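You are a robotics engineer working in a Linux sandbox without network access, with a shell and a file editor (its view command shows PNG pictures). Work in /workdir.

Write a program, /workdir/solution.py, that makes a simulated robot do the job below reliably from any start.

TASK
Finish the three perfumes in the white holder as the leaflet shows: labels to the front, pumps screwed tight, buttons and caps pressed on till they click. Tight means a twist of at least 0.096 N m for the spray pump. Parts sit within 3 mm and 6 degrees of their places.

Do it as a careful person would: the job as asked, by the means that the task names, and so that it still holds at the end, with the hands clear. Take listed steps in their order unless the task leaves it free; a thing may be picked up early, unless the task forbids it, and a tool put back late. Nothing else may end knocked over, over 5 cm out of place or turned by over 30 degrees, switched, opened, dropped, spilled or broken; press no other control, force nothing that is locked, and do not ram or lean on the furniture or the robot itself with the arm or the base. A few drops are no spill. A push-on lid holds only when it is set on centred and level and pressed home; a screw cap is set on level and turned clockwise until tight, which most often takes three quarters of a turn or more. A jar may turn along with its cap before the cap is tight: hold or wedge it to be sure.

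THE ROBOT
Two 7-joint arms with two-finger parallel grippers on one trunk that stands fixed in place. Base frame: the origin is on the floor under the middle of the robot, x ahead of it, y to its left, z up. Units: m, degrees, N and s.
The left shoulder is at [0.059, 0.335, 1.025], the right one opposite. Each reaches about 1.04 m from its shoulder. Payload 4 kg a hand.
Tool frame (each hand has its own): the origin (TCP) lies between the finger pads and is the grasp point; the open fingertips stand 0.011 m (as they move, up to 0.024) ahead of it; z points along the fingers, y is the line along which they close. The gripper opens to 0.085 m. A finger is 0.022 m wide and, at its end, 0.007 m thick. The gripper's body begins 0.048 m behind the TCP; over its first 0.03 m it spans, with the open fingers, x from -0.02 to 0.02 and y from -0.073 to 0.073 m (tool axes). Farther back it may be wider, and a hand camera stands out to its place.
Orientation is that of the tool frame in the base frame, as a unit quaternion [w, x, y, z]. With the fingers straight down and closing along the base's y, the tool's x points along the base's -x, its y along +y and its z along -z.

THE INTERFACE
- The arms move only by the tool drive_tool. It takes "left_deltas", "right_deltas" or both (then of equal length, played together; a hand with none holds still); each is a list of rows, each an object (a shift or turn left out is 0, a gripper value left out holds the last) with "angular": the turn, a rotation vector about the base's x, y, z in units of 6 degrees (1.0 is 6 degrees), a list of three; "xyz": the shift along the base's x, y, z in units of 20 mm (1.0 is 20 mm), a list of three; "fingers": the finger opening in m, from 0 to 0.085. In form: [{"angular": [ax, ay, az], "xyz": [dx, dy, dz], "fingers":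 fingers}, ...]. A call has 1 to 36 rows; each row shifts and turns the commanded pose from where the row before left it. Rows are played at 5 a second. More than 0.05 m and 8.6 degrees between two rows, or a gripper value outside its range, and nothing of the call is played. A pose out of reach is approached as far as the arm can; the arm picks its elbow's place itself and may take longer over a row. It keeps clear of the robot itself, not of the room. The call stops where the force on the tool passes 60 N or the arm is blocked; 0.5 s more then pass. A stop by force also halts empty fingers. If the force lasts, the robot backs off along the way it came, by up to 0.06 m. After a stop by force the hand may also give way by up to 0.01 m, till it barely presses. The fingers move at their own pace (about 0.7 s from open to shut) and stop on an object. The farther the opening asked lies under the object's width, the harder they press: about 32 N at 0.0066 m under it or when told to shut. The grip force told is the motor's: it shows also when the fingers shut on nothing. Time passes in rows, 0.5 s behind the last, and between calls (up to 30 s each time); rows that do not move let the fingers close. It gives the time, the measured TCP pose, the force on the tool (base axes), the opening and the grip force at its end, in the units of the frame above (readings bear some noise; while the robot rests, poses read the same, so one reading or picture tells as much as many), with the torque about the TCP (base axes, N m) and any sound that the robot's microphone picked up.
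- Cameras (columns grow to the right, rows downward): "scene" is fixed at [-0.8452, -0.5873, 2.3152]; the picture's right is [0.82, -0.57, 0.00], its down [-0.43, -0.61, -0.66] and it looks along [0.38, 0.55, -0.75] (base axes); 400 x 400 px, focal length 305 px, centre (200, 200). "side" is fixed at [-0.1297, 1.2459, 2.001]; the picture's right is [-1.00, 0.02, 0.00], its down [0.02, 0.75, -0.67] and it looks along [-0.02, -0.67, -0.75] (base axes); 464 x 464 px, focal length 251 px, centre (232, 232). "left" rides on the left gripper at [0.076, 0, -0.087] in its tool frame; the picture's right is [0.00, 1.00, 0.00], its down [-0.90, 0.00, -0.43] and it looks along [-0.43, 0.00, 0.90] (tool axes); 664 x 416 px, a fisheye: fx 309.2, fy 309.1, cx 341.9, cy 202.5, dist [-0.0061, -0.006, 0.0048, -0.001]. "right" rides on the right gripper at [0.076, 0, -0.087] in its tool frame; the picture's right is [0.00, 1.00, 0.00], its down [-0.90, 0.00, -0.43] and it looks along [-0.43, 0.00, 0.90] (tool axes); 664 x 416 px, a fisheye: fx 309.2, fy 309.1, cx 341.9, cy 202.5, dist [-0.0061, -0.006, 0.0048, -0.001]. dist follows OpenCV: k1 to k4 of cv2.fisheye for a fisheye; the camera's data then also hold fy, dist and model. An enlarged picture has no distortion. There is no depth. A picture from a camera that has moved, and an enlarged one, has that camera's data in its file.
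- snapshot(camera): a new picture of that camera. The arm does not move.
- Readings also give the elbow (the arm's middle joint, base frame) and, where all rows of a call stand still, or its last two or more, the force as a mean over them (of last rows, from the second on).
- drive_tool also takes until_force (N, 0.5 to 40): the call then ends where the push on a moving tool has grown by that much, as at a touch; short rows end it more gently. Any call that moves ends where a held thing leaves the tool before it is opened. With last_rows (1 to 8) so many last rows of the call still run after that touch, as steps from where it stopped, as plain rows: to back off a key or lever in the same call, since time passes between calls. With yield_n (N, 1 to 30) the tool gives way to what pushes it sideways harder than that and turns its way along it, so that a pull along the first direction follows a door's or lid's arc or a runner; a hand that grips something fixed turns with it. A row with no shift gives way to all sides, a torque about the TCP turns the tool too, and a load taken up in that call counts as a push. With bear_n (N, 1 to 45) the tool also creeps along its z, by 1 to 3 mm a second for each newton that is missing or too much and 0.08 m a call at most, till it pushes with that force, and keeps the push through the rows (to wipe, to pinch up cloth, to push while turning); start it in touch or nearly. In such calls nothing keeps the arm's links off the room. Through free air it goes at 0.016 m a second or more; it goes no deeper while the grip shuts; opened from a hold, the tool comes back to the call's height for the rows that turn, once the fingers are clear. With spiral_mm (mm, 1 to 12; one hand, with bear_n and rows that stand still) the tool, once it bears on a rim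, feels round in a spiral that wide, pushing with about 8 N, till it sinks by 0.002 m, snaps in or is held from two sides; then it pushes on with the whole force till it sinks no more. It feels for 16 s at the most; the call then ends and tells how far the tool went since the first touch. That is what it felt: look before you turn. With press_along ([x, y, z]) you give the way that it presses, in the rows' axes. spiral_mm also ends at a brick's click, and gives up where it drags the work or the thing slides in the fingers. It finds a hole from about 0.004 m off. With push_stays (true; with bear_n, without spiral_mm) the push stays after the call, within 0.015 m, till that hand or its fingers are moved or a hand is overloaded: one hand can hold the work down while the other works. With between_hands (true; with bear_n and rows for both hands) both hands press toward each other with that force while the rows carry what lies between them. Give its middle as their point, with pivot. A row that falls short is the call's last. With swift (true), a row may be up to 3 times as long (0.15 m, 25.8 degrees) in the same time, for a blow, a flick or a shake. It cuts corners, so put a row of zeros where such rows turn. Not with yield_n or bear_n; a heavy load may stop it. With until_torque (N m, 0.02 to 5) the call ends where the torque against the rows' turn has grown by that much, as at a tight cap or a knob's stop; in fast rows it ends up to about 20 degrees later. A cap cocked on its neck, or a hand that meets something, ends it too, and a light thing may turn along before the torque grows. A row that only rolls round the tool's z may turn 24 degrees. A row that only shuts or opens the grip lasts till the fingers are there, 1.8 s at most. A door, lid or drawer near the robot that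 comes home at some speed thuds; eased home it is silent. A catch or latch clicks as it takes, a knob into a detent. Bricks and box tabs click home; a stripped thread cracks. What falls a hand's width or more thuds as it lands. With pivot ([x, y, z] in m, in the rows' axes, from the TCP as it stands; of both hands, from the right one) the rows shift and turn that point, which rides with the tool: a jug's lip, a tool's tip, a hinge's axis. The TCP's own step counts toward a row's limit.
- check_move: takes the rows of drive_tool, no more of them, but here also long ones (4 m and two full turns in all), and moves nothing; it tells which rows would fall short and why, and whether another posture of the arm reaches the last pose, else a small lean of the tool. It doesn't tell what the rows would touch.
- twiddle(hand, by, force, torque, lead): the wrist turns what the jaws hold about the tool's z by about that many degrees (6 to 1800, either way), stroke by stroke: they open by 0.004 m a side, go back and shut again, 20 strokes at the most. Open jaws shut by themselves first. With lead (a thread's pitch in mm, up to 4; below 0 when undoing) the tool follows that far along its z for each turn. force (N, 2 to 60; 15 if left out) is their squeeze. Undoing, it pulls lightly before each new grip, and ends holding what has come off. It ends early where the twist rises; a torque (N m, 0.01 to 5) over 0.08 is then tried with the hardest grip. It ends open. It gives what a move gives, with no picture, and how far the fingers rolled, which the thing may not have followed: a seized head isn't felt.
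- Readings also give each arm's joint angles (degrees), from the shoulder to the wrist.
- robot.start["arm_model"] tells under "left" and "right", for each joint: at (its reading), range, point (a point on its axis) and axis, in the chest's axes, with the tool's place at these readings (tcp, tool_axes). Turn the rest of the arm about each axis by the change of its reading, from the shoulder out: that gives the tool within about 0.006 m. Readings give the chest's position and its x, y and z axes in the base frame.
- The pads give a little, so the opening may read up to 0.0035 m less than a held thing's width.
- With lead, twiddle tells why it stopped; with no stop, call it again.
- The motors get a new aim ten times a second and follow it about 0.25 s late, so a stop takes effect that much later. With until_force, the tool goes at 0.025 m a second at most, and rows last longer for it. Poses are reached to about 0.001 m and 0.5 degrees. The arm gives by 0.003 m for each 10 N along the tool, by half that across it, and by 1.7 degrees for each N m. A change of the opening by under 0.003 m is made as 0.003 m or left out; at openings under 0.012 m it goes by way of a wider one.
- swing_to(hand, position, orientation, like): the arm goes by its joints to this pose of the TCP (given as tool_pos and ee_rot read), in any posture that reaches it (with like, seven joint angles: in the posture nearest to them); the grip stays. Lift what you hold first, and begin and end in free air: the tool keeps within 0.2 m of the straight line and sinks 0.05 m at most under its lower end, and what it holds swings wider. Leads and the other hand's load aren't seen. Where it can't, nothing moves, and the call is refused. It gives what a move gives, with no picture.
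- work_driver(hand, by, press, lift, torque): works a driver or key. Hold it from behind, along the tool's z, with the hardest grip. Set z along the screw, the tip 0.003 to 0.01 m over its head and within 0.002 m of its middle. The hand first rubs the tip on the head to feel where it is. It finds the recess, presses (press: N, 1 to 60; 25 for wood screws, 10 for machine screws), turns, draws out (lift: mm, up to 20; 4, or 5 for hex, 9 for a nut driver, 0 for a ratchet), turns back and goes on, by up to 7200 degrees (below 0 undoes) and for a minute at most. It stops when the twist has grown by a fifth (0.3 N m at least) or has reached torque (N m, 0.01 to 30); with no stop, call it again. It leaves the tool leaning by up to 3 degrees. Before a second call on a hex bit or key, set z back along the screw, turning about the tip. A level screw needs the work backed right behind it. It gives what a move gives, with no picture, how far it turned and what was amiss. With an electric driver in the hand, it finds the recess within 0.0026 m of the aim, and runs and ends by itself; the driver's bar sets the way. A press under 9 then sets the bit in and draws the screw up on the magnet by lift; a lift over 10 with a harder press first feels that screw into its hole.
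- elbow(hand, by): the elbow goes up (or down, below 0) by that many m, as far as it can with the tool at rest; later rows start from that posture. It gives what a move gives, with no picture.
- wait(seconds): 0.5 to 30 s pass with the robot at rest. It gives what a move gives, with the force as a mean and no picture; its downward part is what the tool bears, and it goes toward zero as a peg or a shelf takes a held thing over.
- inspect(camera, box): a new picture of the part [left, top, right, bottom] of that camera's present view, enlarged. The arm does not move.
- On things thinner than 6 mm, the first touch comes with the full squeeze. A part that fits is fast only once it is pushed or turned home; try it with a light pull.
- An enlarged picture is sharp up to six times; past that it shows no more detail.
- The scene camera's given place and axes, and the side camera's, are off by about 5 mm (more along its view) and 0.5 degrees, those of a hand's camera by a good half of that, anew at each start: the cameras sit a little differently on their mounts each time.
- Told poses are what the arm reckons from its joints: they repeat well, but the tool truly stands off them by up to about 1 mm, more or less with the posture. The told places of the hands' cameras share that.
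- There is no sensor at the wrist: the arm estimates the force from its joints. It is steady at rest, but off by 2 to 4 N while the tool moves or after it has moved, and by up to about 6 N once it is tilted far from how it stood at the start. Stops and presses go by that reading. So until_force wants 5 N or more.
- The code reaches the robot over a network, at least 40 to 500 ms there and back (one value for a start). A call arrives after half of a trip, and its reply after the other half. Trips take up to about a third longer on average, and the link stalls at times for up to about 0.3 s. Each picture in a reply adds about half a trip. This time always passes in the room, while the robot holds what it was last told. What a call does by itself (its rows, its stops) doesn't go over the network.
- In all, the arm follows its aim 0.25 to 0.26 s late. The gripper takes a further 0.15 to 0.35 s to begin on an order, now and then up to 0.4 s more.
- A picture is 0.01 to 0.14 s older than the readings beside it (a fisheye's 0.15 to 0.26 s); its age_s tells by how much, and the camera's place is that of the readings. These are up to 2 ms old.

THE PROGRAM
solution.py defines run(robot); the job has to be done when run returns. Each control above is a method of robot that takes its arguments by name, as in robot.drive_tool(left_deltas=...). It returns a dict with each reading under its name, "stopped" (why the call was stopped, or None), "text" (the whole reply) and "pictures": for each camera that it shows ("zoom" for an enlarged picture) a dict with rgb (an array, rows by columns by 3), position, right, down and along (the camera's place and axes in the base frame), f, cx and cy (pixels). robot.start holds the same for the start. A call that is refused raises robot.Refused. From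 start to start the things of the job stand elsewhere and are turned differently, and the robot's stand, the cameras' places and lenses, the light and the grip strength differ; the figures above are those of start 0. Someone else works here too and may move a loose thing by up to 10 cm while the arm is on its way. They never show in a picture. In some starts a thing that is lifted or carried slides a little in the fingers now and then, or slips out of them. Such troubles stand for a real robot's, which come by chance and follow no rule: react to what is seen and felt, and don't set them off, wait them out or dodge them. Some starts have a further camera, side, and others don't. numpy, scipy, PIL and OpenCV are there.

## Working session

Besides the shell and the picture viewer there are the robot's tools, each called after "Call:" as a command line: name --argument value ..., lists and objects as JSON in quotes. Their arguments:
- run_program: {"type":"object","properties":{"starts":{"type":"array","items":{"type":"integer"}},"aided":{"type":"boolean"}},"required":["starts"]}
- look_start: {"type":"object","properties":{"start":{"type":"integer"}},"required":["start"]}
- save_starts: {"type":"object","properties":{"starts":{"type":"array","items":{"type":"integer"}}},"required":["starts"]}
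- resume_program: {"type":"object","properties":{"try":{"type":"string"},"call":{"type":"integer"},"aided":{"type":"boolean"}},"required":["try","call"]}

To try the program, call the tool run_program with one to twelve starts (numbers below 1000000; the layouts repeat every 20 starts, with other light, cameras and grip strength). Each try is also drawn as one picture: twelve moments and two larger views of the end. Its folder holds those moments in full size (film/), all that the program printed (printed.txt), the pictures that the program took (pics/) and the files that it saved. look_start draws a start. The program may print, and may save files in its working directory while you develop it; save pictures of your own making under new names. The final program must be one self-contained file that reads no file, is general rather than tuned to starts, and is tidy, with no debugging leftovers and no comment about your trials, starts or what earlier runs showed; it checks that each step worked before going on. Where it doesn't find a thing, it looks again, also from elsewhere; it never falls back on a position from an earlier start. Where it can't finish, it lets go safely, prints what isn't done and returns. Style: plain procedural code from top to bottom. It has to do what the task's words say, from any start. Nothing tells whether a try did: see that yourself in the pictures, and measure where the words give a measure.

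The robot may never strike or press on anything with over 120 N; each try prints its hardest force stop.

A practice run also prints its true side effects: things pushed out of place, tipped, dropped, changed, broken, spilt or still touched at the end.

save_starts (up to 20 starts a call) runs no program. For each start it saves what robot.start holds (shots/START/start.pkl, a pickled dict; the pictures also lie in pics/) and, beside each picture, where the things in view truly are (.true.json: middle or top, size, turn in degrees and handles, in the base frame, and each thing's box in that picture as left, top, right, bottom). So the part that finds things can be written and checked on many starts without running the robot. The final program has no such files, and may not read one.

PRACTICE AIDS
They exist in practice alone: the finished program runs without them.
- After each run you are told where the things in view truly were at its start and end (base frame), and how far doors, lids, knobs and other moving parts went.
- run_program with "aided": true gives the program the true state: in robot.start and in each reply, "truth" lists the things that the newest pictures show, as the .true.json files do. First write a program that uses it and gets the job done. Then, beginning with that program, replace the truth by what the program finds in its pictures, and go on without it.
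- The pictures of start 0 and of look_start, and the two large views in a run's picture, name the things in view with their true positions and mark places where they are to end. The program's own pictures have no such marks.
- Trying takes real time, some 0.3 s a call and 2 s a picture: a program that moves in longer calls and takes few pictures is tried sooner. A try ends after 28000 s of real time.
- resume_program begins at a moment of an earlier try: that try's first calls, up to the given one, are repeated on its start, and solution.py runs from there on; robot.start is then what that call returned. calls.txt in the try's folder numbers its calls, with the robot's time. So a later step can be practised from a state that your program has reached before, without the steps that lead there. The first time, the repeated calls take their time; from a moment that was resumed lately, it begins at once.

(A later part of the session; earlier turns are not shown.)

```bash
cd /workdir && cat src/d_shapes.py src/e_fit.py
```

```text
# ------------------------------------------------------------------ shapes
# Sizes in mm. A part's frame has its origin in the middle of its foot (a pump's: of its flange), z up its axis
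# and a label toward -x. The frames of the holder and the pump rest lie in their tops.

def frame(x, y, z):
    """The closed outline of a rectangle; one of x, y and z is a number, the others are ranges."""
    flat = [np.isscalar(v) for v in (x, y, z)].index(True)
    a, b = [v for k, v in enumerate((x, y, z)) if k != flat]
    return np.insert(np.array([(a[i], b[j]) for i, j in ((0, 0), (1, 0), (1, 1), (0, 1), (0, 0))], float), flat, (x, y, z)[flat], 1)


def circle(x, y, z, r):
    turn = np.linspace(0, 2 * np.pi, 17)
    return np.column_stack([x + r * np.cos(turn), y + r * np.sin(turn), z + 0 * turn])


def shape(lines=(), rings=(), walls=(), drums=(), boxes=(), glass=()):
    """Straight edges, rings (r, z), round walls (r, z, r, z), solid drums (r, z, z), solid and clear boxes."""
    hulls = [np.array(list(itertools.product(*box))) * MM for box in (*boxes, *glass)]
    hulls += [np.vstack([circle(0, 0, z, r) for z in ends]) * MM for r, *ends in drums]
    lines = [np.array(line) * MM for line in lines]
    corners = np.vstack(hulls or lines)
    centre = (corners.min(0) + corners.max(0)) / 2
    return dict(lines=lines, rings=np.reshape(rings, (-1, 2)) * MM, walls=np.reshape(walls, (-1, 4)) * MM,
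                drums=np.reshape(drums, (-1, 3)) * MM, boxes=np.reshape(boxes, (-1, 3, 2)) * MM, edges={},
                hulls=hulls, corners=corners, centre=centre, radius=np.linalg.norm(corners - centre, axis=1).max())


COLLAR = dict(rings=[(15, 0), (15, 1.2), (11.1, 15), (10, 16), (7, 20), (2, 28)],
              walls=[(11.1, 1.2, 11.1, 15), (7, 16, 7, 20), (2, 20, 2, 28)],
              drums=[(15, 0, 1.2), (11.1, 0, 15), (10, 15, 16), (7, 16, 20), (2, 20, 28)])
SHAPES = {
    'holder': shape([frame((-36, 36), (-125, 125), 0)] + [frame((-16, 16), (y - 24, y + 24), 0) for y in (-80, 0, 80)],
                    boxes=[((-36, 36), (-125, 125), (-25, 0)), ((-12, 12), (-148, 148), (-25, -14))]),
    'rest': shape([frame((-25, 25), (-85, 85), 0)] + [circle(0, y, 0, 4.5) for y in (-58, 0, 58)],
                  boxes=[((-25, 25), (-85, 85), (-60, 0))]),
    'bottle': shape([frame((-9.8, 9.8), (-19, 19), z) for z in (8.7, 55)] + [frame(-15, (-18.2, 18.2), (23.5, 56.3))]
                    + [[(x, y, 8.7), (x, y, 55)] for x in (-9.8, 9.8) for y in (-19, 19)],
                    rings=[(7, 80), (4.75, 80)], walls=[(7, 67, 7, 80)], drums=[(7, 66, 80)],
                    boxes=[((-9.8, 9.8), (-19, 19), (8.7, 55)), ((-15, -14.6), (-18.2, 18.2), (23.5, 56.3))],
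                    glass=[((-15, 15), (-23, 23), (0, 66))]),
    'collar': shape(**COLLAR),
    'pump': shape(rings=COLLAR['rings'] + [(1.5, -54), (7.5, 0)],
                  walls=COLLAR['walls'] + [(1.5, -54, 1.5, -14), (1.5, -14, 3.5, -8), (3.5, -8, 3.5, 0)],
                  drums=COLLAR['drums'] + [(1.5, -54, -11), (3.5, -11, 0)]),
    'button': shape(rings=[(3.4, 0), (6.5, 0), (6.5, 15), (5.5, 16)], walls=[(6.5, 0, 6.5, 15)],
                    drums=[(6.5, 0, 15), (5.5, 15, 16)]),
    'cap': shape(rings=[(12.5, 0), (16, 0), (16.2, 2), (16.2, 6), (16, 44), (14, 46)], walls=[(16, 6, 16, 44)],
                 drums=[(16, 0, 44), (14, 44, 46)]),
}


# The middle of each thing as seen from above, its radius there, and the solid that shows its colour.
MARKS = {'holder': ((-25.7, 0, 0), 7, shape(boxes=[((-30, -21), (-4.5, 4.5), (-0.1, 0))])),
         'rest': ((0, 0, 0), 60, shape(boxes=[((-23, 23), (-83, 83), (-0.1, 0))])),
         'cap': ((0, 0, 25), 19, shape(drums=[(14, 9, 44)])),
         'bottle': ((0, 0, 48), 17, shape(boxes=[((-9, 9), (-18, 18), (50, 55))])),
         'pump': ((0, 0, 8), 12, shape(drums=[(10, 1, 15)])),
         'button': ((0, 0, 8), 7.5, shape(drums=[(5.7, 1, 15)]))}


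def fingertip(opening):
    """How far the fingertips stand ahead of the TCP."""
    return 0.0105 + 0.05715 * (np.sqrt(1 - (0.655 - (0.085 - opening) / 0.1143) ** 2) - 0.756)


def jaws(opening):
    """The boxes of the fingers and their links in the tool frame; the two pads come first."""
    y, tip = opening / 2 / MM, fingertip(opening) / MM
    return [((-x, x), sorted((side * (y + a), side * (y + b))), (tip - c, tip - d))
            for x, a, b, c, d in ((11, 0, 7.5, 37.5, 0), (7.5, 7.5, 14, 42, 6.5), (18, 0, 33, 60, 38)) for side in (-1, 1)]


def gripper(opening):
    """The boxes of the fingers, their outer links, the hand's body, its camera and the wrist."""
    y, z = np.linspace((opening / 2 / MM + 33, fingertip(opening) / MM - 45), (min(74, 63 + 200 * opening), -64 - 280 * opening), 4).T
    links = [((-19, 19), (-y[n + 1], y[n + 1]), (z[n + 1] if n < 2 else -100, z[n])) for n in range(3)]
    return np.array(jaws(opening) + links + [((-56, 100), (-16, 16), (-125, -83)), ((-45, 45), (-45, 45), (-250, -100)),
                                             ((0, 85), (-47, 47), (-175, -137)), ((-60, 60), (-60, 60), (-370, -250))]) * MM


def pad_edges(opening):
    """The edges of the finger pads that the hand's own camera sees."""
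    y, tip = opening / 2 / MM, fingertip(opening) / MM
    lines = [[(11, dy, 7), (11, dy, 36.3)] for dy in (0, 1.5, 6.62)] + [
        [(11, 2, 37.33), (11, 6.1, 37.33)], [(-5, 0, 0), (5, 0, 0)], [(-11, 0, 7), (-11, 0, 36.3)],
        [(9.62, 1, 1.38), (9.62, 5.9, 1.38)], [(-10, 0, 37.33), (10, 0, 37.33)]]
    return shape([[(x, side * (y + dy), tip - dz) for x, dy, dz in line] for line in lines for side in (-1, 1)])


def along(line, spacing):
    """Evenly spaced points on the pieces of a line, and the way it runs at each."""
    pieces = [(a, b, max(1, round(np.linalg.norm(b - a) / spacing))) for a, b in zip(line, line[1:])]
    return np.vstack([np.hstack([a + np.outer((np.arange(n) + 0.5) / n, b - a), np.tile(unit(b - a), (n, 1))])
                      for a, b, n in pieces])


def edges(form, eye, spacing):
    """Points on a shape's edges, and on the outline of its round walls as seen from `eye`, with their directions."""
    if spacing not in form['edges']:
        sharp = [along(line, spacing) for line in form['lines']]
        for r, z in form['rings']:
            turn = np.linspace(0, 2 * np.pi, max(8, round(2 * np.pi * r / spacing)), endpoint=False)
            sharp.append(np.column_stack([r * np.cos(turn), r * np.sin(turn), z + 0 * turn, -np.sin(turn), np.cos(turn), 0 * turn]))
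        walls = [along(wall.reshape(2, 2), spacing) for wall in form['walls']]
        form['edges'][spacing] = np.vstack(sharp), np.vstack(walls + [np.zeros((0, 4))])
    sharp, walls = form['edges'][spacing]
    cosine = (walls[:, 0] + walls[:, 2] / walls[:, 3] * (eye[2] - walls[:, 1])) / max(np.hypot(*eye[:2]), 1e-6)
    r, z, dr, dz = np.tile(walls[abs(cosine) < 1], (2, 1)).T
    turn = np.arctan2(eye[1], eye[0]) + np.outer((1, -1), np.arccos(cosine[abs(cosine) < 1])).ravel()
    c, s = np.cos(turn), np.sin(turn)
    return np.hsplit(np.vstack([sharp, np.column_stack([r * c, r * s, z, dr * c, dr * s, dz])]), 2)


def hidden(form, points, eye, grow=-0.00015):
    """Which points the shape's solids hide from `eye`; all in the shape's frame."""
    p, d = points[:, None], (eye - points)[:, None] + 1e-12
    near, far = np.sort((form['boxes'] + [-grow, grow] - p[..., None]) / d[..., None], -1).transpose(3, 0, 1, 2)
    blocked = (np.maximum(near.max(-1), 0) < np.minimum(far.min(-1), 1)).any(1)
    a, b = (d[..., :2] ** 2).sum(-1), (p[..., :2] * d[..., :2]).sum(-1)
    root = np.sqrt(np.maximum(b * b - a * ((p[..., :2] ** 2).sum(-1) - (form['drums'][:, 0] + grow) ** 2), 0))
    near, far = np.sort((form['drums'][:, 1:] + [-grow, grow] - p[..., 2:]) / d[..., 2:], -1).transpose(2, 0, 1)
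    return blocked | (np.maximum(np.maximum(near, (-b - root) / a), 0) < np.minimum(far, (-b + root) / a)).any(1)


# ------------------------------------------------- fitting shapes to pictures

def eye_in(view, T):
    return (view['T'][:3, 3] - T[:3, 3]) @ T[:3, :3]


def pixel_size(view, point):
    return (point - view['T'][:3, 3]) @ view['T'][:3, 2] / view['f']


def outline(view, form, T, spacing):
    """A shape's visible edge points, their pixels and the directions across the edges in the picture."""
    eye = eye_in(view, T)
    points, ways = edges(form, eye, spacing)
    seen = ~hidden(form, points, eye)
    points, ways = place(T, points[seen]), ways[seen] @ T[:3, :3].T
    sight = unit(place(T, form['centre']) - view['T'][:3, 3])
    for other, where in view['covers']:
        offset = place(where, other['centre']) - view['T'][:3, 3]
        if offset @ offset - (offset @ sight) ** 2 < (other['radius'] + form['radius']) ** 2:
            seen = ~hidden(other, (points - where[:3, 3]) @ where[:3, :3], eye_in(view, where), 0.0003)
            points, ways = points[seen], ways[seen]
    pixels = project(view, points)
    run = (project(view, points + 1e-4 * ways) - pixels) * pixel_size(view, points)[:, None] / 1e-4
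    seen = (np.linalg.norm(run, axis=1) > 0.3) & (pixels > 4).all(1) & (pixels < np.array(view['rgb'].shape[1::-1]) - 4).all(1)
    return points[seen], pixels[seen], unit(run[seen, ::-1]) * [1, -1]


def tones(view, blur=1.0):
    """Log brightness, red over green and green over blue."""
    logs = np.log(cv2.GaussianBlur(view['rgb'].astype(np.float32), (0, 0), blur) + 12)
    return logs @ np.array([[1 / 3, 1, 0], [1 / 3, -1, 1], [1 / 3, 0, -1]], np.float32)


def edge_maps(view, blur):
    """How clear an edge there is at each pixel, from 0 to 1, for eight directions."""
    if blur not in view['maps']:
        dy, dx = np.gradient(tones(view, blur) * np.float32([1, 1.5, 1]) * blur, axis=(0, 1))
        across = np.array([np.linalg.norm(np.cos(a) * dx + np.sin(a) * dy, axis=-1) for a in np.arange(8) * np.pi / 8])
        clear = np.maximum(across - np.roll(across, 4, 0), 0)
        view['maps'][blur] = (clear ** 2 / (clear ** 2 + (0.025 + 2 * np.median(across[:, ::5, ::5])) ** 2)).astype(np.float32), (dx, dy)
    return view['maps'][blur]


def direction(normals):
    return np.round(np.arctan2(normals[:, 1], normals[:, 0]) / np.pi * 8).astype(int) % 8


def search(views, form, poses, shifts, grain):
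    """Slide a shape from each pose by the shifts; gives the best fit as (weight of evidence, pose)."""
    found = []
    for T in poses:
        centre, weight = place(T, form['centre']), np.zeros(len(shifts))
        for view in views:
            maps = edge_maps(view, max(1.0, round(grain / pixel_size(view, poses[0][:3, 3]) / 2)))[0]
            _, pixels, normals = outline(view, form, T, 2 * grain)
            slides, cells = (np.round(p).astype(int) @ (1, maps.shape[2]) for p in (project(view, centre + shifts) - project(view, centre), pixels))
            weight += (maps.take(cells + direction(normals) * maps[0].size + slides[:, None], mode='clip') - FAINT).sum(1) * 2 * grain
        found.append((weight.max(), moved(T, shifts[weight.argmax()])))
    return max(found, key=lambda fit: fit[0])


def nearest_edges(view, points, pixels, normals, reach):
    """How far across the outline the picture's edge lies at each point (m), and how clear it is."""
    size = pixel_size(view, points)
    blur = 1.0 if reach < 6 * size.mean() else 2.0
    maps, slopes = edge_maps(view, blur)
    steps = np.arange(-np.ceil(reach / size.mean()) - 1, np.ceil(reach / size.mean()) + 1.1, 0.5)
    u, v = (pixels[:, None] + steps[:, None] * normals[:, None]).astype(np.float32).transpose(2, 0, 1)
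    dx, dy = (cv2.remap(slope, u, v, cv2.INTER_LINEAR) for slope in slopes)
    steep = np.linalg.norm(dx * normals[:, None, :1] + dy * normals[:, None, 1:], axis=-1)
    clear = map_coordinates(maps, [direction(normals)[:, None] + 0 * u, v, u], order=1)
    peak = (steep >= np.roll(steep, 1, 1)) & (steep > np.roll(steep, -1, 1)) & (abs(steps) < steps[-1] - 0.4)
    merit = peak * clear * np.exp(-0.5 * (steps * size[:, None] / reach) ** 2)
    n, k = np.arange(len(pixels)), np.clip((merit * steep ** 0.3).argmax(1), 1, len(steps) - 2)
    a, b, c = steep[n, k - 1], steep[n, k], steep[n, k + 1]
    return (steps[k] + 0.5 * np.clip((a - c) / (2 * (a - 2 * b + c) - 1e-9), -0.5, 0.5)) * size, merit[n, k]


def nudged(T, axes, change):
    return axes @ pose(change[:3] * MM, rot(change[3:])) @ np.linalg.inv(axes) @ T


def refine(views, form, T, axes, slack, reach):
    """Draw a shape onto the edges in the pictures. It may shift along and turn about `axes` by about `slack` (mm, degrees).

    Gives the pose, the mean clearness of its edges and their weight of evidence."""
    slack, change = np.array(slack, float), np.zeros(6)
    finest = max(0.0003, 0.8 * min(pixel_size(view, T[:3, 3]) for view in views))
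    for reach in np.r_[np.geomspace(max(reach, finest), finest, 5), finest]:
        rows = []
        for view in views:
            points, pixels, normals = outline(view, form, nudged(T, axes, change), 0.001)
            if len(points):
                slopes = [((project(view, place(nudged(np.eye(4), axes, 0.01 * step), points)) - pixels) * normals).sum(1)
                          * pixel_size(view, points) / 0.01 for step in np.eye(6)]
                rows.append(np.column_stack([*slopes, *nearest_edges(view, points, pixels, normals, reach)]))
        if not rows:
            return T, 0.0, 0.0
        rows = np.vstack(rows)
        slopes, offsets, clear, step = rows[:, :6] * slack, rows[:, 6], rows[:, 7], np.zeros(6)
        for _ in range(4):
            weight = clear / (1 + ((offsets - slopes @ step) / (0.4 * reach)) ** 2) / (2 * finest) ** 2
            step = np.linalg.solve(slopes.T * weight @ slopes + np.eye(6), slopes.T * weight @ offsets - change / (slack + 1e-9))
        change = change + step * slack
    return nudged(T, axes, change), clear.sum() / (len(clear) + 5), (clear - FAINT).sum() * 0.001


def calibrate(hand, view):
    """Find how a hand's camera really sits on its mount from a picture of the open fingers."""
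    form, camera, grid = pad_edges(view['width']), view['T'], np.arange(-6, 6.1, 0.5) * MM
    view = dict(view, covers=[])
    shifts = np.array(list(itertools.product(grid, grid))) @ camera[:3, :2].T
    poses = [moved(view['tool'], depth * MM * camera[:3, 2]) for depth in range(-12, 13, 2)]
    T = search([view], form, poses, shifts, 0.0006)[1]
    T, clear, _ = refine([view], form, T, camera, (4, 4, 6, 0.35, 0.35, 0.35), 0.0015)
    S['fix'][hand] = S['fix'][hand] @ np.linalg.inv(camera) @ view['tool'] @ np.linalg.inv(T) @ camera
    return clear
```

```bash
cd /workdir && cat src/f_find.py src/g_clear.py
```

```text
# ------------------------------------------------------------ finding things

def pixel_grid(view):
    return np.moveaxis(np.indices(view['rgb'].shape[:2])[::-1], 0, -1)


def learn_table(hand, views):
    """The table's hue as this hand's camera shows it."""
    samples = []
    for view in views:
        x, y, _ = np.moveaxis(cast(view, pixel_grid(view), TABLE), -1, 0)
        samples.append(tones(view)[(0.5 < x) & (x < 0.8) & (-0.15 < y) & (y < 0.5)])
    S['hue'][hand] = np.median(np.vstack(samples), 0)[1:]


def shades(view):
    """Each pixel's tone against the table's."""
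    if 'shades' not in view['maps']:
        tone = tones(view, 1.2) - np.float32([0, *S['hue'][view['hand']]])
        alike = np.linalg.norm(tone[..., 1:], axis=-1) < 0.08
        tone[..., 0] -= np.median(tone[alike, 0]) if alike.sum() > 2000 else np.percentile(tone[..., 0], 70)
        view['maps']['shades'] = tone
    return view['maps']['shades']


def silhouette(view, form, T, grow=0):
    mask = np.zeros(view['rgb'].shape[:2], np.uint8)
    for points in form['hulls']:
        points = place(T, points)
        points = points[(points - view['T'][:3, 3]) @ view['T'][:3, 2] > 0.02]
        if len(points) > 2:
            cv2.fillConvexPoly(mask, cv2.convexHull(np.round(project(view, points)).astype(np.int32)), 1)
    kernel = cv2.getStructuringElement(cv2.MORPH_ELLIPSE, (2 * abs(grow) + 1,) * 2)
    return (cv2.dilate if grow > 0 else cv2.erode)(mask, kernel) > 0


def foreign(view):
    """The pixels that do not look like the table."""
    if 'foreign' not in view['maps']:
        light, red, yellow = np.moveaxis(shades(view), -1, 0)
        view['maps']['foreign'] = np.hypot(red / 0.07, (yellow + 0.08 * np.minimum(light, 0)) / 0.13) > 1
    return view['maps']['foreign']


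def lookup(view, mask, points):
    """A mask's value at the pictures of points, and False outside the picture."""
    u, v = np.moveaxis(project(view, points).astype(np.float32), -1, 0)
    return cv2.remap(mask.astype(np.uint8), u, v, cv2.INTER_NEAREST) > 0


def ground():
    """The middles of the map's cells, 4 mm apart, at the table's height."""
    x, y = np.meshgrid(np.arange(MAP[0][0], MAP[1][0], 0.004), np.arange(MAP[0][1], MAP[1][1], 0.004), indexing='ij')
    return np.dstack([x + 0.002, y + 0.002, TABLE + 0 * x])


def learn_edges(views):
    """The table's front edge and its right one."""
    cells = ground()
    bare = np.any([lookup(view, ~foreign(view), cells) for view in views], 0)
    _, labels, stats, _ = cv2.connectedComponentsWithStats(cv2.erode(bare.astype(np.uint8), np.ones((3, 3))))
    top = labels == 1 + stats[1:, cv2.CC_STAT_AREA].argmax()
    S['edges'] = (np.percentile(cells[top.argmax(0)[top.any(0)], 0, 0], 30) - 0.006,
                  np.percentile(cells[0, top.argmax(1)[top.any(1)], 1], 30) - 0.006)


def on_table(points, margin=0.0):
    return (points[..., 0] > S['edges'][0] + margin) & (points[..., 1] > S['edges'][1] + margin) & (points[..., 0] < 0.97)


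def painted(view, tone):
    """The pixels that are close to a tone."""
    if tone not in view['maps']:
        distance = np.linalg.norm((shades(view) - np.float32(tone)) * np.float32([0.3, 1.3, 1]), axis=-1)
        view['maps'][tone] = foreign(view) & (distance < 0.12 + 0.25 * np.hypot(*tone[1:]))
    return view['maps'][tone]


def upright(T):
    return T[2, 2] > 0.9


def form_of(kind, T):
    """The shape that a thing shows: a standing pump has its tube hidden."""
    return SHAPES['collar' if kind == 'pump' and upright(T) else kind]


def middle(kind, T):
    return place(T, np.array(MARKS[kind][0]) * MM)


def attitudes(kind):
    """The ways in which a thing can rest on a surface at height 0, the likeliest first."""
    lying, flipped = rot(Y, -90), rot(Y, 180)
    turns = {'bottle': [np.eye(3), lying, rot(Y, 90), lying @ rot(Z, 90), lying @ rot(Z, -90)], 'pump': [rot(Y, -104.5)],
             'cap': [lying, np.eye(3), flipped], 'button': [lying, np.eye(3), flipped]}.get(kind, [np.eye(3)])
    points = SHAPES[kind]['corners']
    return [pose(-(R @ MARKS[kind][0] * MM) * [1, 1, 0] - (points @ R[2]).min() * Z, R) for R in turns]


def spun(T, point, degrees):
    """A pose turned about the vertical through a point."""
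    return pose(point, rot(Z, degrees)) @ pose(-np.asarray(point)) @ T


def flat_grid(radius, step):
    side = np.arange(-round(radius / step), round(radius / step) + 1) * step
    return np.array([(x, y, 0) for x in side for y in side if np.hypot(x, y) <= radius + step / 2])


def in_view(view, point, border=15):
    pixel, ahead = project(view, point), (point - view['T'][:3, 3]) @ view['T'][:3, 2]
    return ahead > 0.03 and (pixel > border).all() and (pixel < np.array(view['rgb'].shape[1::-1]) - border).all()


def among(view, things):
    """The same picture, knowing that these things may hide others in it."""
    covers = [(dict(form_of(kind, T), boxes=form_of(kind, T)['boxes'][:1]), T) for (_, kind), T in things.items()
              if in_view(view, T[:3, 3], -250)]
    return dict(view, covers=view['covers'] + covers)


def unexplained(view, things, rim=0.002):
    """The pixels on the table that show neither the table nor a known thing."""
    mask = foreign(view) & on_table(cast(view, pixel_grid(view), TABLE), 0.005)
    for form, T in view['covers'][:1] + [(form_of(kind, T), T) for (_, kind), T in things.items()]:
        if in_view(view, T[:3, 3], -400):
            mask = mask & ~silhouette(view, form, T, round(rim / pixel_size(view, T[:3, 3])))
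    return mask


def spots(mask, radius, least):
    """The middles of the patches of about this radius (pixels) in a mask."""
    shrink = max(1, int(radius / 5))
    small = cv2.resize(mask.astype(np.float32), None, fx=1 / shrink, fy=1 / shrink, interpolation=cv2.INTER_AREA)
    inner, outer = (cv2.GaussianBlur(small, (0, 0), radius / shrink * k, borderType=cv2.BORDER_CONSTANT) for k in (0.7, 1.4))
    peak = inner - outer
    v, u = np.nonzero((peak > least) & (peak >= cv2.dilate(peak, np.ones((9, 9)))))
    return (np.column_stack([u, v]) + 0.5) * shrink - 0.5


def fit_near(views, kind, T, radius, turn):
    """The best fit of a thing that rests as in T, within a distance of it and an angle about the vertical."""
    form = form_of(kind, T)
    turn = 0 if abs(T[2, 2]) > 0.9 and not form['lines'] else turn
    step, grain = np.clip(0.25 / form['radius'], 5, 15), max(0.0008, radius / 14, form['radius'] / 70)
    for radius, turn, step in ((radius, turn, step), (2 * grain, min(turn, 0.7 * step), step / 4)):
        poses = [spun(T, middle(kind, T), a) for a in np.arange(-(turn // step), turn // step + 1) * step]
        evidence, T = search(views, form, poses, flat_grid(radius, grain), grain)
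    return evidence, T


def sharpen(views, kind, T, reach=0.0015):
    return refine(views, form_of(kind, T), T, pose(middle(kind, T)), (3, 3, 0.3, 0, 0, 5), reach)


def shares(views, kind, T):
    """For each of a kind's colours, how much of a thing's surface shows it."""
    masks = [(view, silhouette(view, MARKS[kind][2], T)) for view in views]
    total = max(1, sum(mask.sum() for _, mask in masks))
    return {colour: sum(painted(view, tone)[mask].sum() for view, mask in masks) / total for colour, tone in PAINTS[kind].items()}


def colour_of(views, kind, T):
    """The colour of a thing, or None. Gold glares, so a little of it counts for much."""
    share = shares(views, kind, T)
    if PAINTS[kind] is METALS:
        share['pink'] *= 3
    return max(share, key=share.get) if max(share.values()) > 0.15 else None


def apart(view, mask, kind, T):
    """How well a thing's silhouette fills a patch of the mask, and ends with it."""
    step = max(1, round(0.002 / pixel_size(view, T[:3, 3])))
    inner, outer = silhouette(view, MARKS[kind][2], T, -step // 2), silhouette(view, form_of(kind, T), T, step)
    ring = cv2.dilate(outer.astype(np.uint8), np.ones((8 * step + 1,) * 2)).astype(bool) & ~outer
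    return 0.4 * foreign(view)[inner].sum() / max(1, inner.sum()) - mask[ring].sum() / max(1, ring.sum())


def first_guesses(view, mask, kind, colours, thorough):
    """The points at which a picture may show a thing of this kind."""
    size = pixel_size(view, cast(view, (view['cx'], view['cy']), TABLE + 0.02))
    radius = MARKS[kind][1] * MM / size
    if PAINTS[kind] is METALS:
        _, labels, stats, _ = cv2.connectedComponentsWithStats(mask.astype(np.uint8))
        pixels = spots(mask & (thorough | (stats[labels, cv2.CC_STAT_AREA] * size ** 2 < 0.0016)), radius, 0.15 if thorough else 0.24)
        there = cv2.blur(shades(view), (5, 5))[tuple(pixels.astype(int).T[::-1])]
        pixels = pixels[abs(there[:, 1] - 0.25 * there[:, 2]) < 0.12]
    else:
        pixels = np.vstack([spots(mask & painted(view, PAINTS[kind][colour]), radius, 0.13) for colour in colours])
    return list(cast(view, pixels, TABLE + middle(kind, attitudes(kind)[0])[2]))


def candidates(views, kind, colours, things, thorough):
    """Places where the pictures show a thing of this kind, as (merit, pose), the best first."""
    masks, size = [unexplained(view, things) for view in views], MARKS[kind][1] * MM
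    points = [p for view, mask in zip(views, masks) for p in first_guesses(view, mask, kind, colours, thorough)]
    ways = attitudes(kind)[:1 if kind == 'bottle' and not thorough else None]
    guesses = [([moved(A, [*p[:2], TABLE]) for A in ways], 0.85 * size, 180) for n, p in enumerate(points)
               if all(np.linalg.norm(p - q) > 0.4 * size for q in points[:n])]
    if kind == 'pump' and REST in things:
        guesses += [([things[REST] @ pose(y * Y)], 0.004, 0) for y in (-0.058, 0, 0.058)]
    found, taken = [], [middle(other, T) for (_, other), T in things.items() if other in STEPS]
    for poses, radius, turn in guesses:
        seen = [n for n, view in enumerate(views) if in_view(view, middle(kind, poses[0]), min(size, 0.015) / pixel_size(view, poses[0][:3, 3]) + 8)]
        if seen and all(np.linalg.norm(middle(kind, poses[0]) - point) > 0.012 for point in taken):
            T = max((fit_near([views[n] for n in seen], kind, T, radius, turn) for T in poses), key=lambda fit: fit[0])[1]
            fits = [sharpen([views[n]], kind, fit_near([views[n]], kind, T, 0.003, 0)[1]) for n in seen]
            merits = [(clear, apart(views[n], masks[n], kind, there)) for n, (there, clear, _) in zip(seen, fits) if clear]
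            if merits:
                found.append((np.mean(merits, 0).sum(), max(fits, key=lambda fit: fit[2])[0]))
    found.sort(key=lambda fit: -fit[0])
    return [fit for n, fit in enumerate(found)
            if all(np.linalg.norm(middle(kind, fit[1]) - middle(kind, other[1])) > 1.4 * size for other in found[:n])]


def identify(views, things):
    """Add to `things` all that the pictures surely show; the large kinds come first."""
    for kind in PAINTS:
        colours = [colour for colour in PAINTS[kind] if (colour, kind) not in things]
        if colours:
            for merit, T in candidates([among(view, things) for view in views], kind, colours, things, False):
                colour = colour_of([view for view in views if in_view(view, middle(kind, T))], kind, T)
                if merit > SURE[kind] and colour in colours:
                    things.setdefault((colour, kind), T)


def leads(views, key, things):
    """The poses in which the pictures may show a part, the likeliest first."""
    colour, kind = key
    found = []
    for merit, T in candidates([among(view, things) for view in views], kind, [colour], things, True):
        share = shares([view for view in views if in_view(view, middle(kind, T))], kind, T)[colour]
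        found.append((merit + 0.3 * min(share, 0.5) - 0.4 * np.linalg.norm((T - things[HOLDER])[:2, 3]), T))
    return [T for _, T in sorted(found, key=lambda lead: -lead[0])]


# ------------------------------------------------------------- keeping clear
# What stands on the table is kept as a map of heights in mm, with cells of 1 mm.

def map_clutter(views, things):
    """Map all that is not part of the job: low things near the robot, boards that lean back farther off."""
    cells = ground()
    bare = np.any([lookup(view, ~foreign(view), cells) for view in views], 0)
    unseen = ~np.any([lookup(view, np.ones(view['rgb'].shape[:2]), cells) for view in views], 0) & (cells[..., 0] > 0.9)
    other = (np.any([lookup(view, unexplained(view, things, 0.005), cells) for view in views], 0) | unseen) & ~bare
    other = cv2.morphologyEx(other.astype(np.uint8), cv2.MORPH_OPEN, np.ones((3, 3)))
    other = cv2.morphologyEx(other, cv2.MORPH_CLOSE, np.ones((3, 3))) > 0
    depth = np.arange(len(cells))[:, None] * 4
    depth = cv2.dilate((depth - np.maximum.accumulate(depth * ~other)).astype(np.uint16), np.ones((1, 11)))
    S['clutter'] = (other * np.clip(2 * depth * (cells[..., 0] > 0.76), 50, 280)).astype(np.uint16)


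def cell(points):
    return ((np.asarray(points)[..., :2] - MAP[0]) / MM).astype(int)


def skylines(without=()):
    """The map of heights, grown by each of the margins."""
    top = np.kron(S['clutter'], np.ones((4, 4), np.uint16))
    solids = [place(T, hull) for key, T in S['things'].items() if key not in without for hull in form_of(key[1], T)['hulls']]
    for solid in sorted(solids, key=lambda solid: solid[:, 2].max()):
        cv2.fillConvexPoly(top, cv2.convexHull(cell(solid)[:, ::-1].astype(np.int32)), round((solid[:, 2].max() - TABLE) / MM))
    return [cv2.dilate(top + (top > 0) * np.uint16(min(m, 2)), cv2.getStructuringElement(cv2.MORPH_ELLIPSE, (2 * m + 1,) * 2)) for m in MARGINS]


def above(skyline, points):
    """How far the points lie above the map."""
    i, j = np.moveaxis(cell(points), -1, 0)
    return points[..., 2] - TABLE - MM * skyline[i.clip(0, skyline.shape[0] - 1), j.clip(0, skyline.shape[1] - 1)]


def room(maps, points):
    """The widest margin (mm) by which the points are clear of everything, or 0."""
    if points[:, 2].min() < TABLE + 0.001:
        return 0
    return next((m for m, skyline in zip(MARGINS[::-1], maps[::-1]) if above(skyline, points).min() > 0), 0)


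def skin(box, spacing):
    sides = [np.linspace(a, b, 2 + int((b - a) / spacing)) for a, b in box]
    points = np.stack(np.meshgrid(*sides), -1).reshape(-1, 3)
    return points[((points == box[:, 0]) | (points == box[:, 1])).any(1)]


@functools.cache
def hand_points(opening):
    """Points all over the hand; its body gets some room to spare."""
    boxes = gripper(opening)
    return np.vstack([skin(box, 0.004) for box in boxes[:4]] + [skin(box, 0.008) for box in boxes[4:9]]
                     + [skin(box + [-0.004, 0.004], 0.013) for box in boxes[9:]])


def part_points(kind, hold):
    """Points all over a part in the hand."""
    return place(hold, np.vstack([skin(np.column_stack([hull.min(0), hull.max(0)]), 0.006) for hull in SHAPES[kind]['hulls']]))


def sweep(a, b):
    """Poses between two (x, y, z, heading, tilt, lean) vectors."""
    n = int(max(1, np.ceil(np.abs(b[3:] - a[3:]).max() / 45)))
    return [pose(v[:3], hand_turn(*v[3:])) for v in np.linspace(a, b, n + 1)[1:]]


def twist(hand, T):
    """How far the hand's heading is from the middle of the wrist's range."""
    return wrap(hand_angles(T[:3, :3])[0] - bearing(hand, T[:3, 3]))


def ways(hand, start, goal, maps, points, loaded):
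    """Paths that go straight up, across and straight down. A loaded hand stays low and over the table."""
    a, b = (np.r_[T[:3, 3], hand_angles(T[:3, :3])] for T in (start, goal))
    turn = twist(hand, goal) + bearing(hand, b[:3]) - twist(hand, start) - bearing(hand, a[:3])
    outward = ((a[:3] + b[:3]) / 2 - S['shoulder'][hand]) * [1, 1, 0]
    halfway = S['shoulder'][hand] + unit(outward) * np.clip(np.linalg.norm(outward), 0.48, 0.56)
    halfway[0] = max(halfway[0], S['edges'][0] + 0.06 if loaded else 0)
    for turn in [turn, turn - 360 * np.sign(turn)][:1 + (abs(turn) > 20)]:
        b[3] = a[3] + turn
        for direct in (True, False):
            for z in np.arange(TABLE if loaded else TRANSIT, 1.15, 0.012):
                first, last = (np.r_[v[:2], max(v[2], z), v[3:]] for v in (a, b))
                stops = [np.r_[halfway[:2], (first[2] + last[2]) / 2, v[3], (a[4:] + b[4:]) / 2 * loaded] for v in (a, b)]
                stops = [first, last] if direct else [first, *stops, last]
                across = [at_height(start, first[2])] + [T for u, v in zip(stops, stops[1:]) for T in sweep(u, v)]
                steps = [across[0]] + [T for _, T in rows_through(across[0], across[1:], 0.012, 5)]
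                if not all(0.26 < stretch(hand, T) < 0.731 for T in steps[1:]):
                    continue
                if all(above(maps[-1], place(T, points)).min() > 0.014 for T in steps):
                    yield across + [goal]
                    break


def travel(hand, goal, then=(), fingers=None):
    """Go through free air to `goal`, in a posture from which the poses `then` can be reached."""
    loaded = S['held'] is not None
    points = hand_points(round(max(width(hand), fingers or 0), 3))
    if loaded:
        points = np.vstack([points, part_points(S['held'][0][1], S['held'][1])])
    for way in ways(hand, S['aim'][hand], goal, skylines(), points, loaded):
        if feasible(hand, way + list(then)):
            for leg, opening in ((way[:1], None), (way[1:-1], fingers), (way[-1:], None)):
                if opening or any(not np.allclose(T, S['aim'][hand], atol=3e-4) for T in leg):
                    if drive(hand, leg, 0.025 if loaded else 0.04, opening)['stopped']:
                        raise Trouble('a move was stopped: %s' % S['now']['stopped'])
            return True
    return False


def park(hand):
    """Take a hand out of the other's way."""
    goal = pose((0.46, 0.52 * np.sign(S['shoulder'][hand][1]), 1.05), hand_turn(0))
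    if hand in S['out'] and not travel(hand, goal):
        raise Trouble('the %s hand cannot be moved aside' % hand)
    S['out'].discard(hand)


def use(hand):
    park(HANDS[1 - HANDS.index(hand)])
    S['out'].add(hand)


def strain(hand, T):
    """How awkward a pose is for an arm; infinite if it is out of reach."""
    if not in_reach(hand, T):
        return np.inf
    return (max(0, stretch(hand, T) - 0.66) / 0.06) ** 2 + (abs(twist(hand, T)) / 150) ** 4
```

```bash
cd /workdir && cat src/h_look.py src/i_plan.py
```

```text
# ------------------------------------------------------------------ looking

def prepare(hand):
    """Calibrate a hand's camera, with the bare table behind the fingers."""
    use(hand)
    for y in (0.44, 0.3, 0.15) if hand == 'left' else (-0.12, -0.04, -0.2):
        if travel(hand, pose((0.6, y, 1.02), hand_turn(0, 45)), fingers=0.085):
            S['tag'] = 'finger'
            if calibrate(hand, zoom(hand, place(tool(hand), 0.005 * Z), 0.12)) > 0.65:
                return
            S['fix'][hand] = np.eye(4)
    raise Trouble('the %s camera does not show its fingers' % hand)


def tiles(shift):
    """Pictures of the whole table from above."""
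    views = []
    for hand, row in (('left', (0.66, 0.44, 0.22, 0.0)), ('right', (-0.22, -0.44))):
        if hand not in S['hue']:
            prepare(hand)
        use(hand)
        for y in row:
            spot = np.array([0.575, y, 1.09]) + shift
            if travel(hand, pose(spot, hand_turn(0, 17)), fingers=0.085):
                S['tag'] = 'tile'
                views.append(zoom(hand, np.array([0.68, spot[1], TABLE]), 0.44))
    return views


def survey(shift):
    """Find the things that are not yet in their places, and map the rest of the table; gives the pictures."""
    views = tiles(shift)
    if not S['hue']:
        for hand in HANDS:
            learn_table(hand, [view for view in views if view['hand'] == hand])
        learn_edges(views)
    things = {key: T for key, T in S['things'].items() if key in S['fitted']}
    identify(views, things)
    S['things'].update(things)
    map_clutter(views, S['things'])
    return views


def peer(point, sides, slant, size, without=()):
    """A close picture of a point from one of the sides (compass angles, the best first), slanted from the vertical."""
    maps, options = skylines(without), []
    for rank, side in enumerate(sides):
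        eye = point + rot(Z, side) @ (np.tan(np.radians(slant)), 0, 1) * (1.03 - point[2])
        hiding = 3 * (above(maps[1], np.linspace(point, eye, 100)[2:]).min() < 0)
        for hand, heading, tilt in itertools.product(HANDS, range(0, 360, 30), (0, 20, 40)):
            R = hand_turn(heading, tilt)
            T = pose(eye - R @ S['mount'][hand][:3, 3], R)
            right, down, ahead = (point - eye) @ (T @ S['mount'][hand])[:3, :3]
            if -0.45 * ahead < down < 0.05 * ahead and abs(right) < 0.6 * ahead and in_reach(hand, T):
                effort = np.linalg.norm(rotvec(R @ tool(hand)[:3, :3].T)) / 180 + 0.5 * (hand not in S['out'])
                options.append((hiding + 0.3 * (rank // 2) + strain(hand, T) + effort, hand, T))
    for _, hand, T in sorted(options, key=lambda option: option[0])[:12]:
        use(hand)
        if travel(hand, T):
            return zoom(hand, point, size)
    raise Trouble('there is no way to look closely')


def reversed_ends(kind, T):
    """A bottle turned half round, or a cap or button with its ends swapped."""
    centre = SHAPES[kind]['centre']
    return T @ pose(centre, rot(Z if kind == 'bottle' else X, 180)) @ pose(-centre)


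def others(key):
    return {other: T for other, T in S['things'].items() if other != key}


def close_fit(view, kind, T):
    """The best fit of a part near T to a close picture, in whichever way it rests, as (pose, clearness)."""
    guesses = [T] if kind == 'pump' and upright(T) else [moved(A, [*middle(kind, T)[:2], TABLE]) for A in attitudes(kind)]
    poses = [fit_near([view], kind, guess, 0.009, 180)[1] for guess in guesses]
    if kind != 'pump':
        poses.append(fit_near([view], kind, reversed_ends(kind, poses[0]), 0.003, 10)[1])
    fits = [sharpen([view], kind, T) for T in poses]
    # From behind, the liquid's edges pass for a label; a label that faces the camera shows far more.
    return max(fits, key=lambda fit: fit[2] / (1.45 if kind == 'bottle' and eye_in(view, fit[0])[0] < 0 else 1))[:2]


def telling_side(kind, T):
    """The way from which a part shows how it is turned: a bottle's label, or the foot of a lying part."""
    return -T[:3, 0] if abs(T[2, 2]) > 0.9 else -T[:3, 2]


def examine(key, T):
    """Look closely whether a part is at T, and note just how it rests."""
    colour, kind = key
    for _ in range(3):
        side = np.degrees(np.arctan2(*telling_side(kind, T)[1::-1]))
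        sides = [side + a + b for a in (0, 30, -30, 50, -50) for b in (0, 180)]
        S['tag'] = key
        view = among(peer(middle(kind, T), sides, 35, 0.04 + 2.4 * SHAPES[kind]['radius'], [key]), others(key))
        T, clear = close_fit(view, kind, T)
        log('examine', key, T[:3, 3], T[:3, 2], clear, shares([view], kind, T))
        if clear < 0.42 or colour_of([view], kind, T) != colour:
            return False
        facing = abs(unit((view['T'][:3, 3] - middle(kind, T)) * [1, 1, 0]) @ telling_side(kind, T))
        if facing > 0.55 or kind == 'pump' or (kind != 'bottle' and abs(T[2, 2]) > 0.9):
            S['things'][key] = T
            return True
    return False


def locate(key):
    """Make sure where a part is; if it is not where it was, search the table for it."""
    if key in S['things'] and examine(key, S['things'][key]):
        return
    for shift in LOOKOUTS:
        S['things'].pop(key, None)
        views = survey(shift)
        T = S['things'].pop(key, None)
        if (T is not None and examine(key, T)) or any(examine(key, T) for T in leads(views, key, S['things'])[:4]):
            return map_clutter(views, S['things'])
    raise Lost('it is nowhere to be seen')


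# ----------------------------------------------------------- planning grasps

def support(key):
    colour, kind = key
    return HOLDER if kind == 'bottle' else (colour, SEATS[kind][0])


def seat(key, below=None):
    """Where a part belongs on the thing below it."""
    colour, kind = key
    below = S['things'][support(key)] if below is None else below
    return below @ pose((0, POCKETS[colour] * (kind == 'bottle'), SEATS[kind][1] * MM))


def pad_pose(span, tilt, low, depth):
    """The tool in a part's frame, with the pads' lowest corner at `low` and their foremost `depth` past the axis."""
    R, side = hand_turn(0, tilt), np.copysign(1, tilt)
    corners = np.array([(-0.011, 0, fingertip(span)), (0.011, 0, fingertip(span))]) @ R.T
    return pose((side * (depth - (side * corners[:, 0]).max()), 0, low - corners[:, 2].min()), R)


def with_openings(kind, G, span, cost):
    """A grasp with the fingers opened wide, and with them opened just enough."""
    return [dict(G=G, span=span, opening=round(span + spare, 3), kind=kind, cost=cost + extra)
            for spare, extra in ((0.011, 0), (0.006, 0.7))]


@functools.cache
def fitting_grasps(kind):
    """The grasps in which a part can be put in its place."""
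    width_mm, (bottom, top), lows, depths = GRIPS[kind]
    sides = ((0, 46), (180, 46), (90, 30), (270, 30)) if kind == 'bottle' else ((0, width_mm),)
    found = []
    for (turn, span), tilt, low, depth in itertools.product(sides, TILTS, lows, depths):
        G = pose(R=rot(Z, turn)) @ pad_pose(span * MM, tilt, low * MM, depth * MM)
        x, _, z = place(np.linalg.inv(G), np.outer(np.arange(bottom, top) + 0.5, Z) * MM).T
        contact = ((abs(x) < 0.0105) & (z < fingertip(span * MM) - 0.0005)).sum()
        if contact >= 6:
            cost = 2 * max(0, 1 - contact / min(top - bottom, 20)) + abs(tilt) / 150 + (abs(tilt) / 100) ** 8 + 1.2 * (tilt < 0) + 0.01 * abs(depth - 11)
            found += with_openings(kind, G, span * MM, cost)
    return found


@functools.cache
def shifting_grasps(kind):
    """The grasps in which a part can be set down elsewhere: also from its other end, end to end, by its tube or its stem."""
    found = list(fitting_grasps(kind))
    if kind in ('cap', 'button'):
        found += [dict(way, G=reversed_ends(kind, np.eye(4)) @ way['G']) for way in found]
        length = SHAPES[kind]['corners'][:, 2].max()
        for flip, depth in itertools.product((90, -90), GRIPS[kind][3][:2]):
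            G = pose((fingertip(length) - depth * MM, 0, length / 2), rot(X, flip) @ hand_turn(0, -90))
            found += with_openings(kind, G, length, 0.5)
    if kind == 'pump':
        holds = ((22.2, 7.5, 6.5, 1.0), (22.2, 7.5, 4, 1.3), (3, -38, 8, 1.5), (3, -52, 8, 1.7), (4, 21, 3.5, 2.5))
        for (span, low, depth, cost), tilt, flip in itertools.product(holds, (60, 75, 90, 100, 110, 125), (1, -1)):
            if span < 10 or 90 < tilt < 120:
                found += with_openings(kind, pad_pose(span * MM, flip * tilt, low * MM, depth * MM), span * MM, cost)
    return found


def way_out(U):
    """The steepest way up along the pads."""
    return unit(Z - U[:3, 1] * U[2, 1])


def stand_off(key, U, hold):
    """The shift from the seat at which the camera sees the seat past the fingers and the part in them."""
    kind = key[1]
    across = U[:3, :3] @ (0.753, 0, 0.658)
    raised = (SEATS[kind][2] + 10) * MM * Z
    points = place(U @ hold, np.vstack([SHAPES[kind]['corners'], SHAPES[kind]['centre'] + 0.012 * across @ (U @ hold)[:3, :3]]))
    overlap = ((points + raised - seat(key)[:3, 3]) @ across).max() + 0.016 - 0.008 * across[2]
    away = np.r_[-across[:2], max(-across[2], 0)]
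    return raised + away * max(overlap, 0) / -(away @ across)


def cramp(maps, U, shifts, points):
    """What it costs that the points come close to other things while the tool moves by these shifts."""
    return CRAMP[room(maps, (place(U, points) + np.array(shifts)[:, None]).reshape(-1, 3))]


def stances(T, way, maps, key=None):
    """The poses that hold a part at T in this grasp (with `key`: on its seat), as (cost, hand, pose), the best first."""
    hold, found = np.linalg.inv(way['G']), []
    points = np.vstack([hand_points(way['opening']), hand_points(way['span'])[:400]])
    for spin in [0] if way['kind'] == 'bottle' else range(0, 360, 15 if abs(T[2, 2]) > 0.9 else 6):
        U = T @ pose(R=rot(Z, spin)) @ way['G']
        if U[2, 2] > (0.05 if key else -0.15) or abs(U[2, 1]) > 0.45:
            continue
        away = stand_off(key, U, hold) if key else HOVER * way_out(U)
        efforts = [(max(strain(hand, U), strain(hand, moved(U, away))), hand) for hand in HANDS]
        if min(efforts)[0] < np.inf:
            cost = cramp(maps, U, [0 * Z, away * 0.4, away], points) + 3 * abs(U[2, 1])
            if key:
                cost += cramp(maps, U, [away, away * [0.5, 0.5, 1]], part_points(key[1], hold))
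            else:
                cost += 1.5 * (1 + U[2, 2])
            found += [(cost + effort, hand, U) for effort, hand in efforts if cost + effort < np.inf]
    return sorted(found, key=lambda stance: stance[0])


def own_stack(key):
    return [other for other in S['fitted'] if other[0] == key[0]] + [key]


def pairs(way, picks, puts):
    """The best ways to pick and put with one hand, as (cost, hand, grasp, pick pose, put pose)."""
    return [(way['cost'] + pick[0] + put[0] + 0.2 * (hand not in S['out']), hand, way, pick[2], put[2]) for hand in HANDS
            for pick in [pick for pick in picks if pick[1] == hand][:2] for put in [put for put in puts if put[1] == hand][:5:2]]


def direct_plans(key, T):
    """Ways to bring a part from T to its seat, the best first."""
    here, there, found = skylines([key]), skylines(own_stack(key)), []
    for way in fitting_grasps(key[1]):
        picks = stances(T, way, here)
        if picks:
            found += pairs(way, picks, stances(seat(key), way, there, key))
    return sorted(found, key=lambda plan: plan[0])


def free_places(key, near):
    """Poses in which a part could rest on the table with room all round it."""
    cells = ground()
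    free = (skylines([key])[0][2::4, 2::4] == 0) & on_table(cells, -0.02)
    space = np.minimum(cv2.distanceTransform(free.astype(np.uint8), cv2.DIST_L2, 5) * 0.004, 0.1)
    merit = np.where(on_table(cells, 0.05) & (cells[..., 0] < 0.72) & (space > 0.04),
                     space - 0.08 * np.linalg.norm(cells - near, axis=-1) - 0.15 * abs(cells[..., 0] - 0.58), -np.inf)
    found = []
    while len(found) < 4 and merit.max() > -np.inf:
        found.append(cells[np.unravel_index(merit.argmax(), merit.shape)])
        merit[np.linalg.norm(cells - found[-1], axis=-1) < 0.1] = -np.inf
    rests = attitudes(key[1])[:2 if key[1] in ('cap', 'button') else 1]
    return [spun(moved(A, spot), spot, turn) for spot in found for A in rests
            for turn in range(0, 1 if upright(A) and key[1] != 'bottle' else 360, 45)]


def relay_plans(key, T):
    """Ways to set a part down where it can be taken better, the best first; the cost counts the way on from there."""
    maps, found = skylines([key]), []
    picks = [(way, stances(T, way, maps)) for way in shifting_grasps(key[1])]
    picks = sorted((pick for pick in picks if pick[1]), key=lambda pick: pick[0]['cost'] + pick[1][0][0])[:10]
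    for there in free_places(key, T[:3, 3]):
        plans = [plan for way, stance in picks for plan in pairs(way, stance, stances(there, way, maps))]
        if plans:
            found.append((min(plan[0] for plan in plans) + 2 * np.linalg.norm((there - T)[:3, 3]), there, plans))
    good = []
    for _, there, plans in sorted(found, key=lambda option: option[0])[:10]:
        onward = min([plan[0] for plan in direct_plans(key, there)[:1]] + [6])
        good += [(plan[0] + onward, *plan[1:]) for plan in plans]
        if onward < 2 and len(good) > 20:
            break
    return sorted(good, key=lambda plan: plan[0])
```

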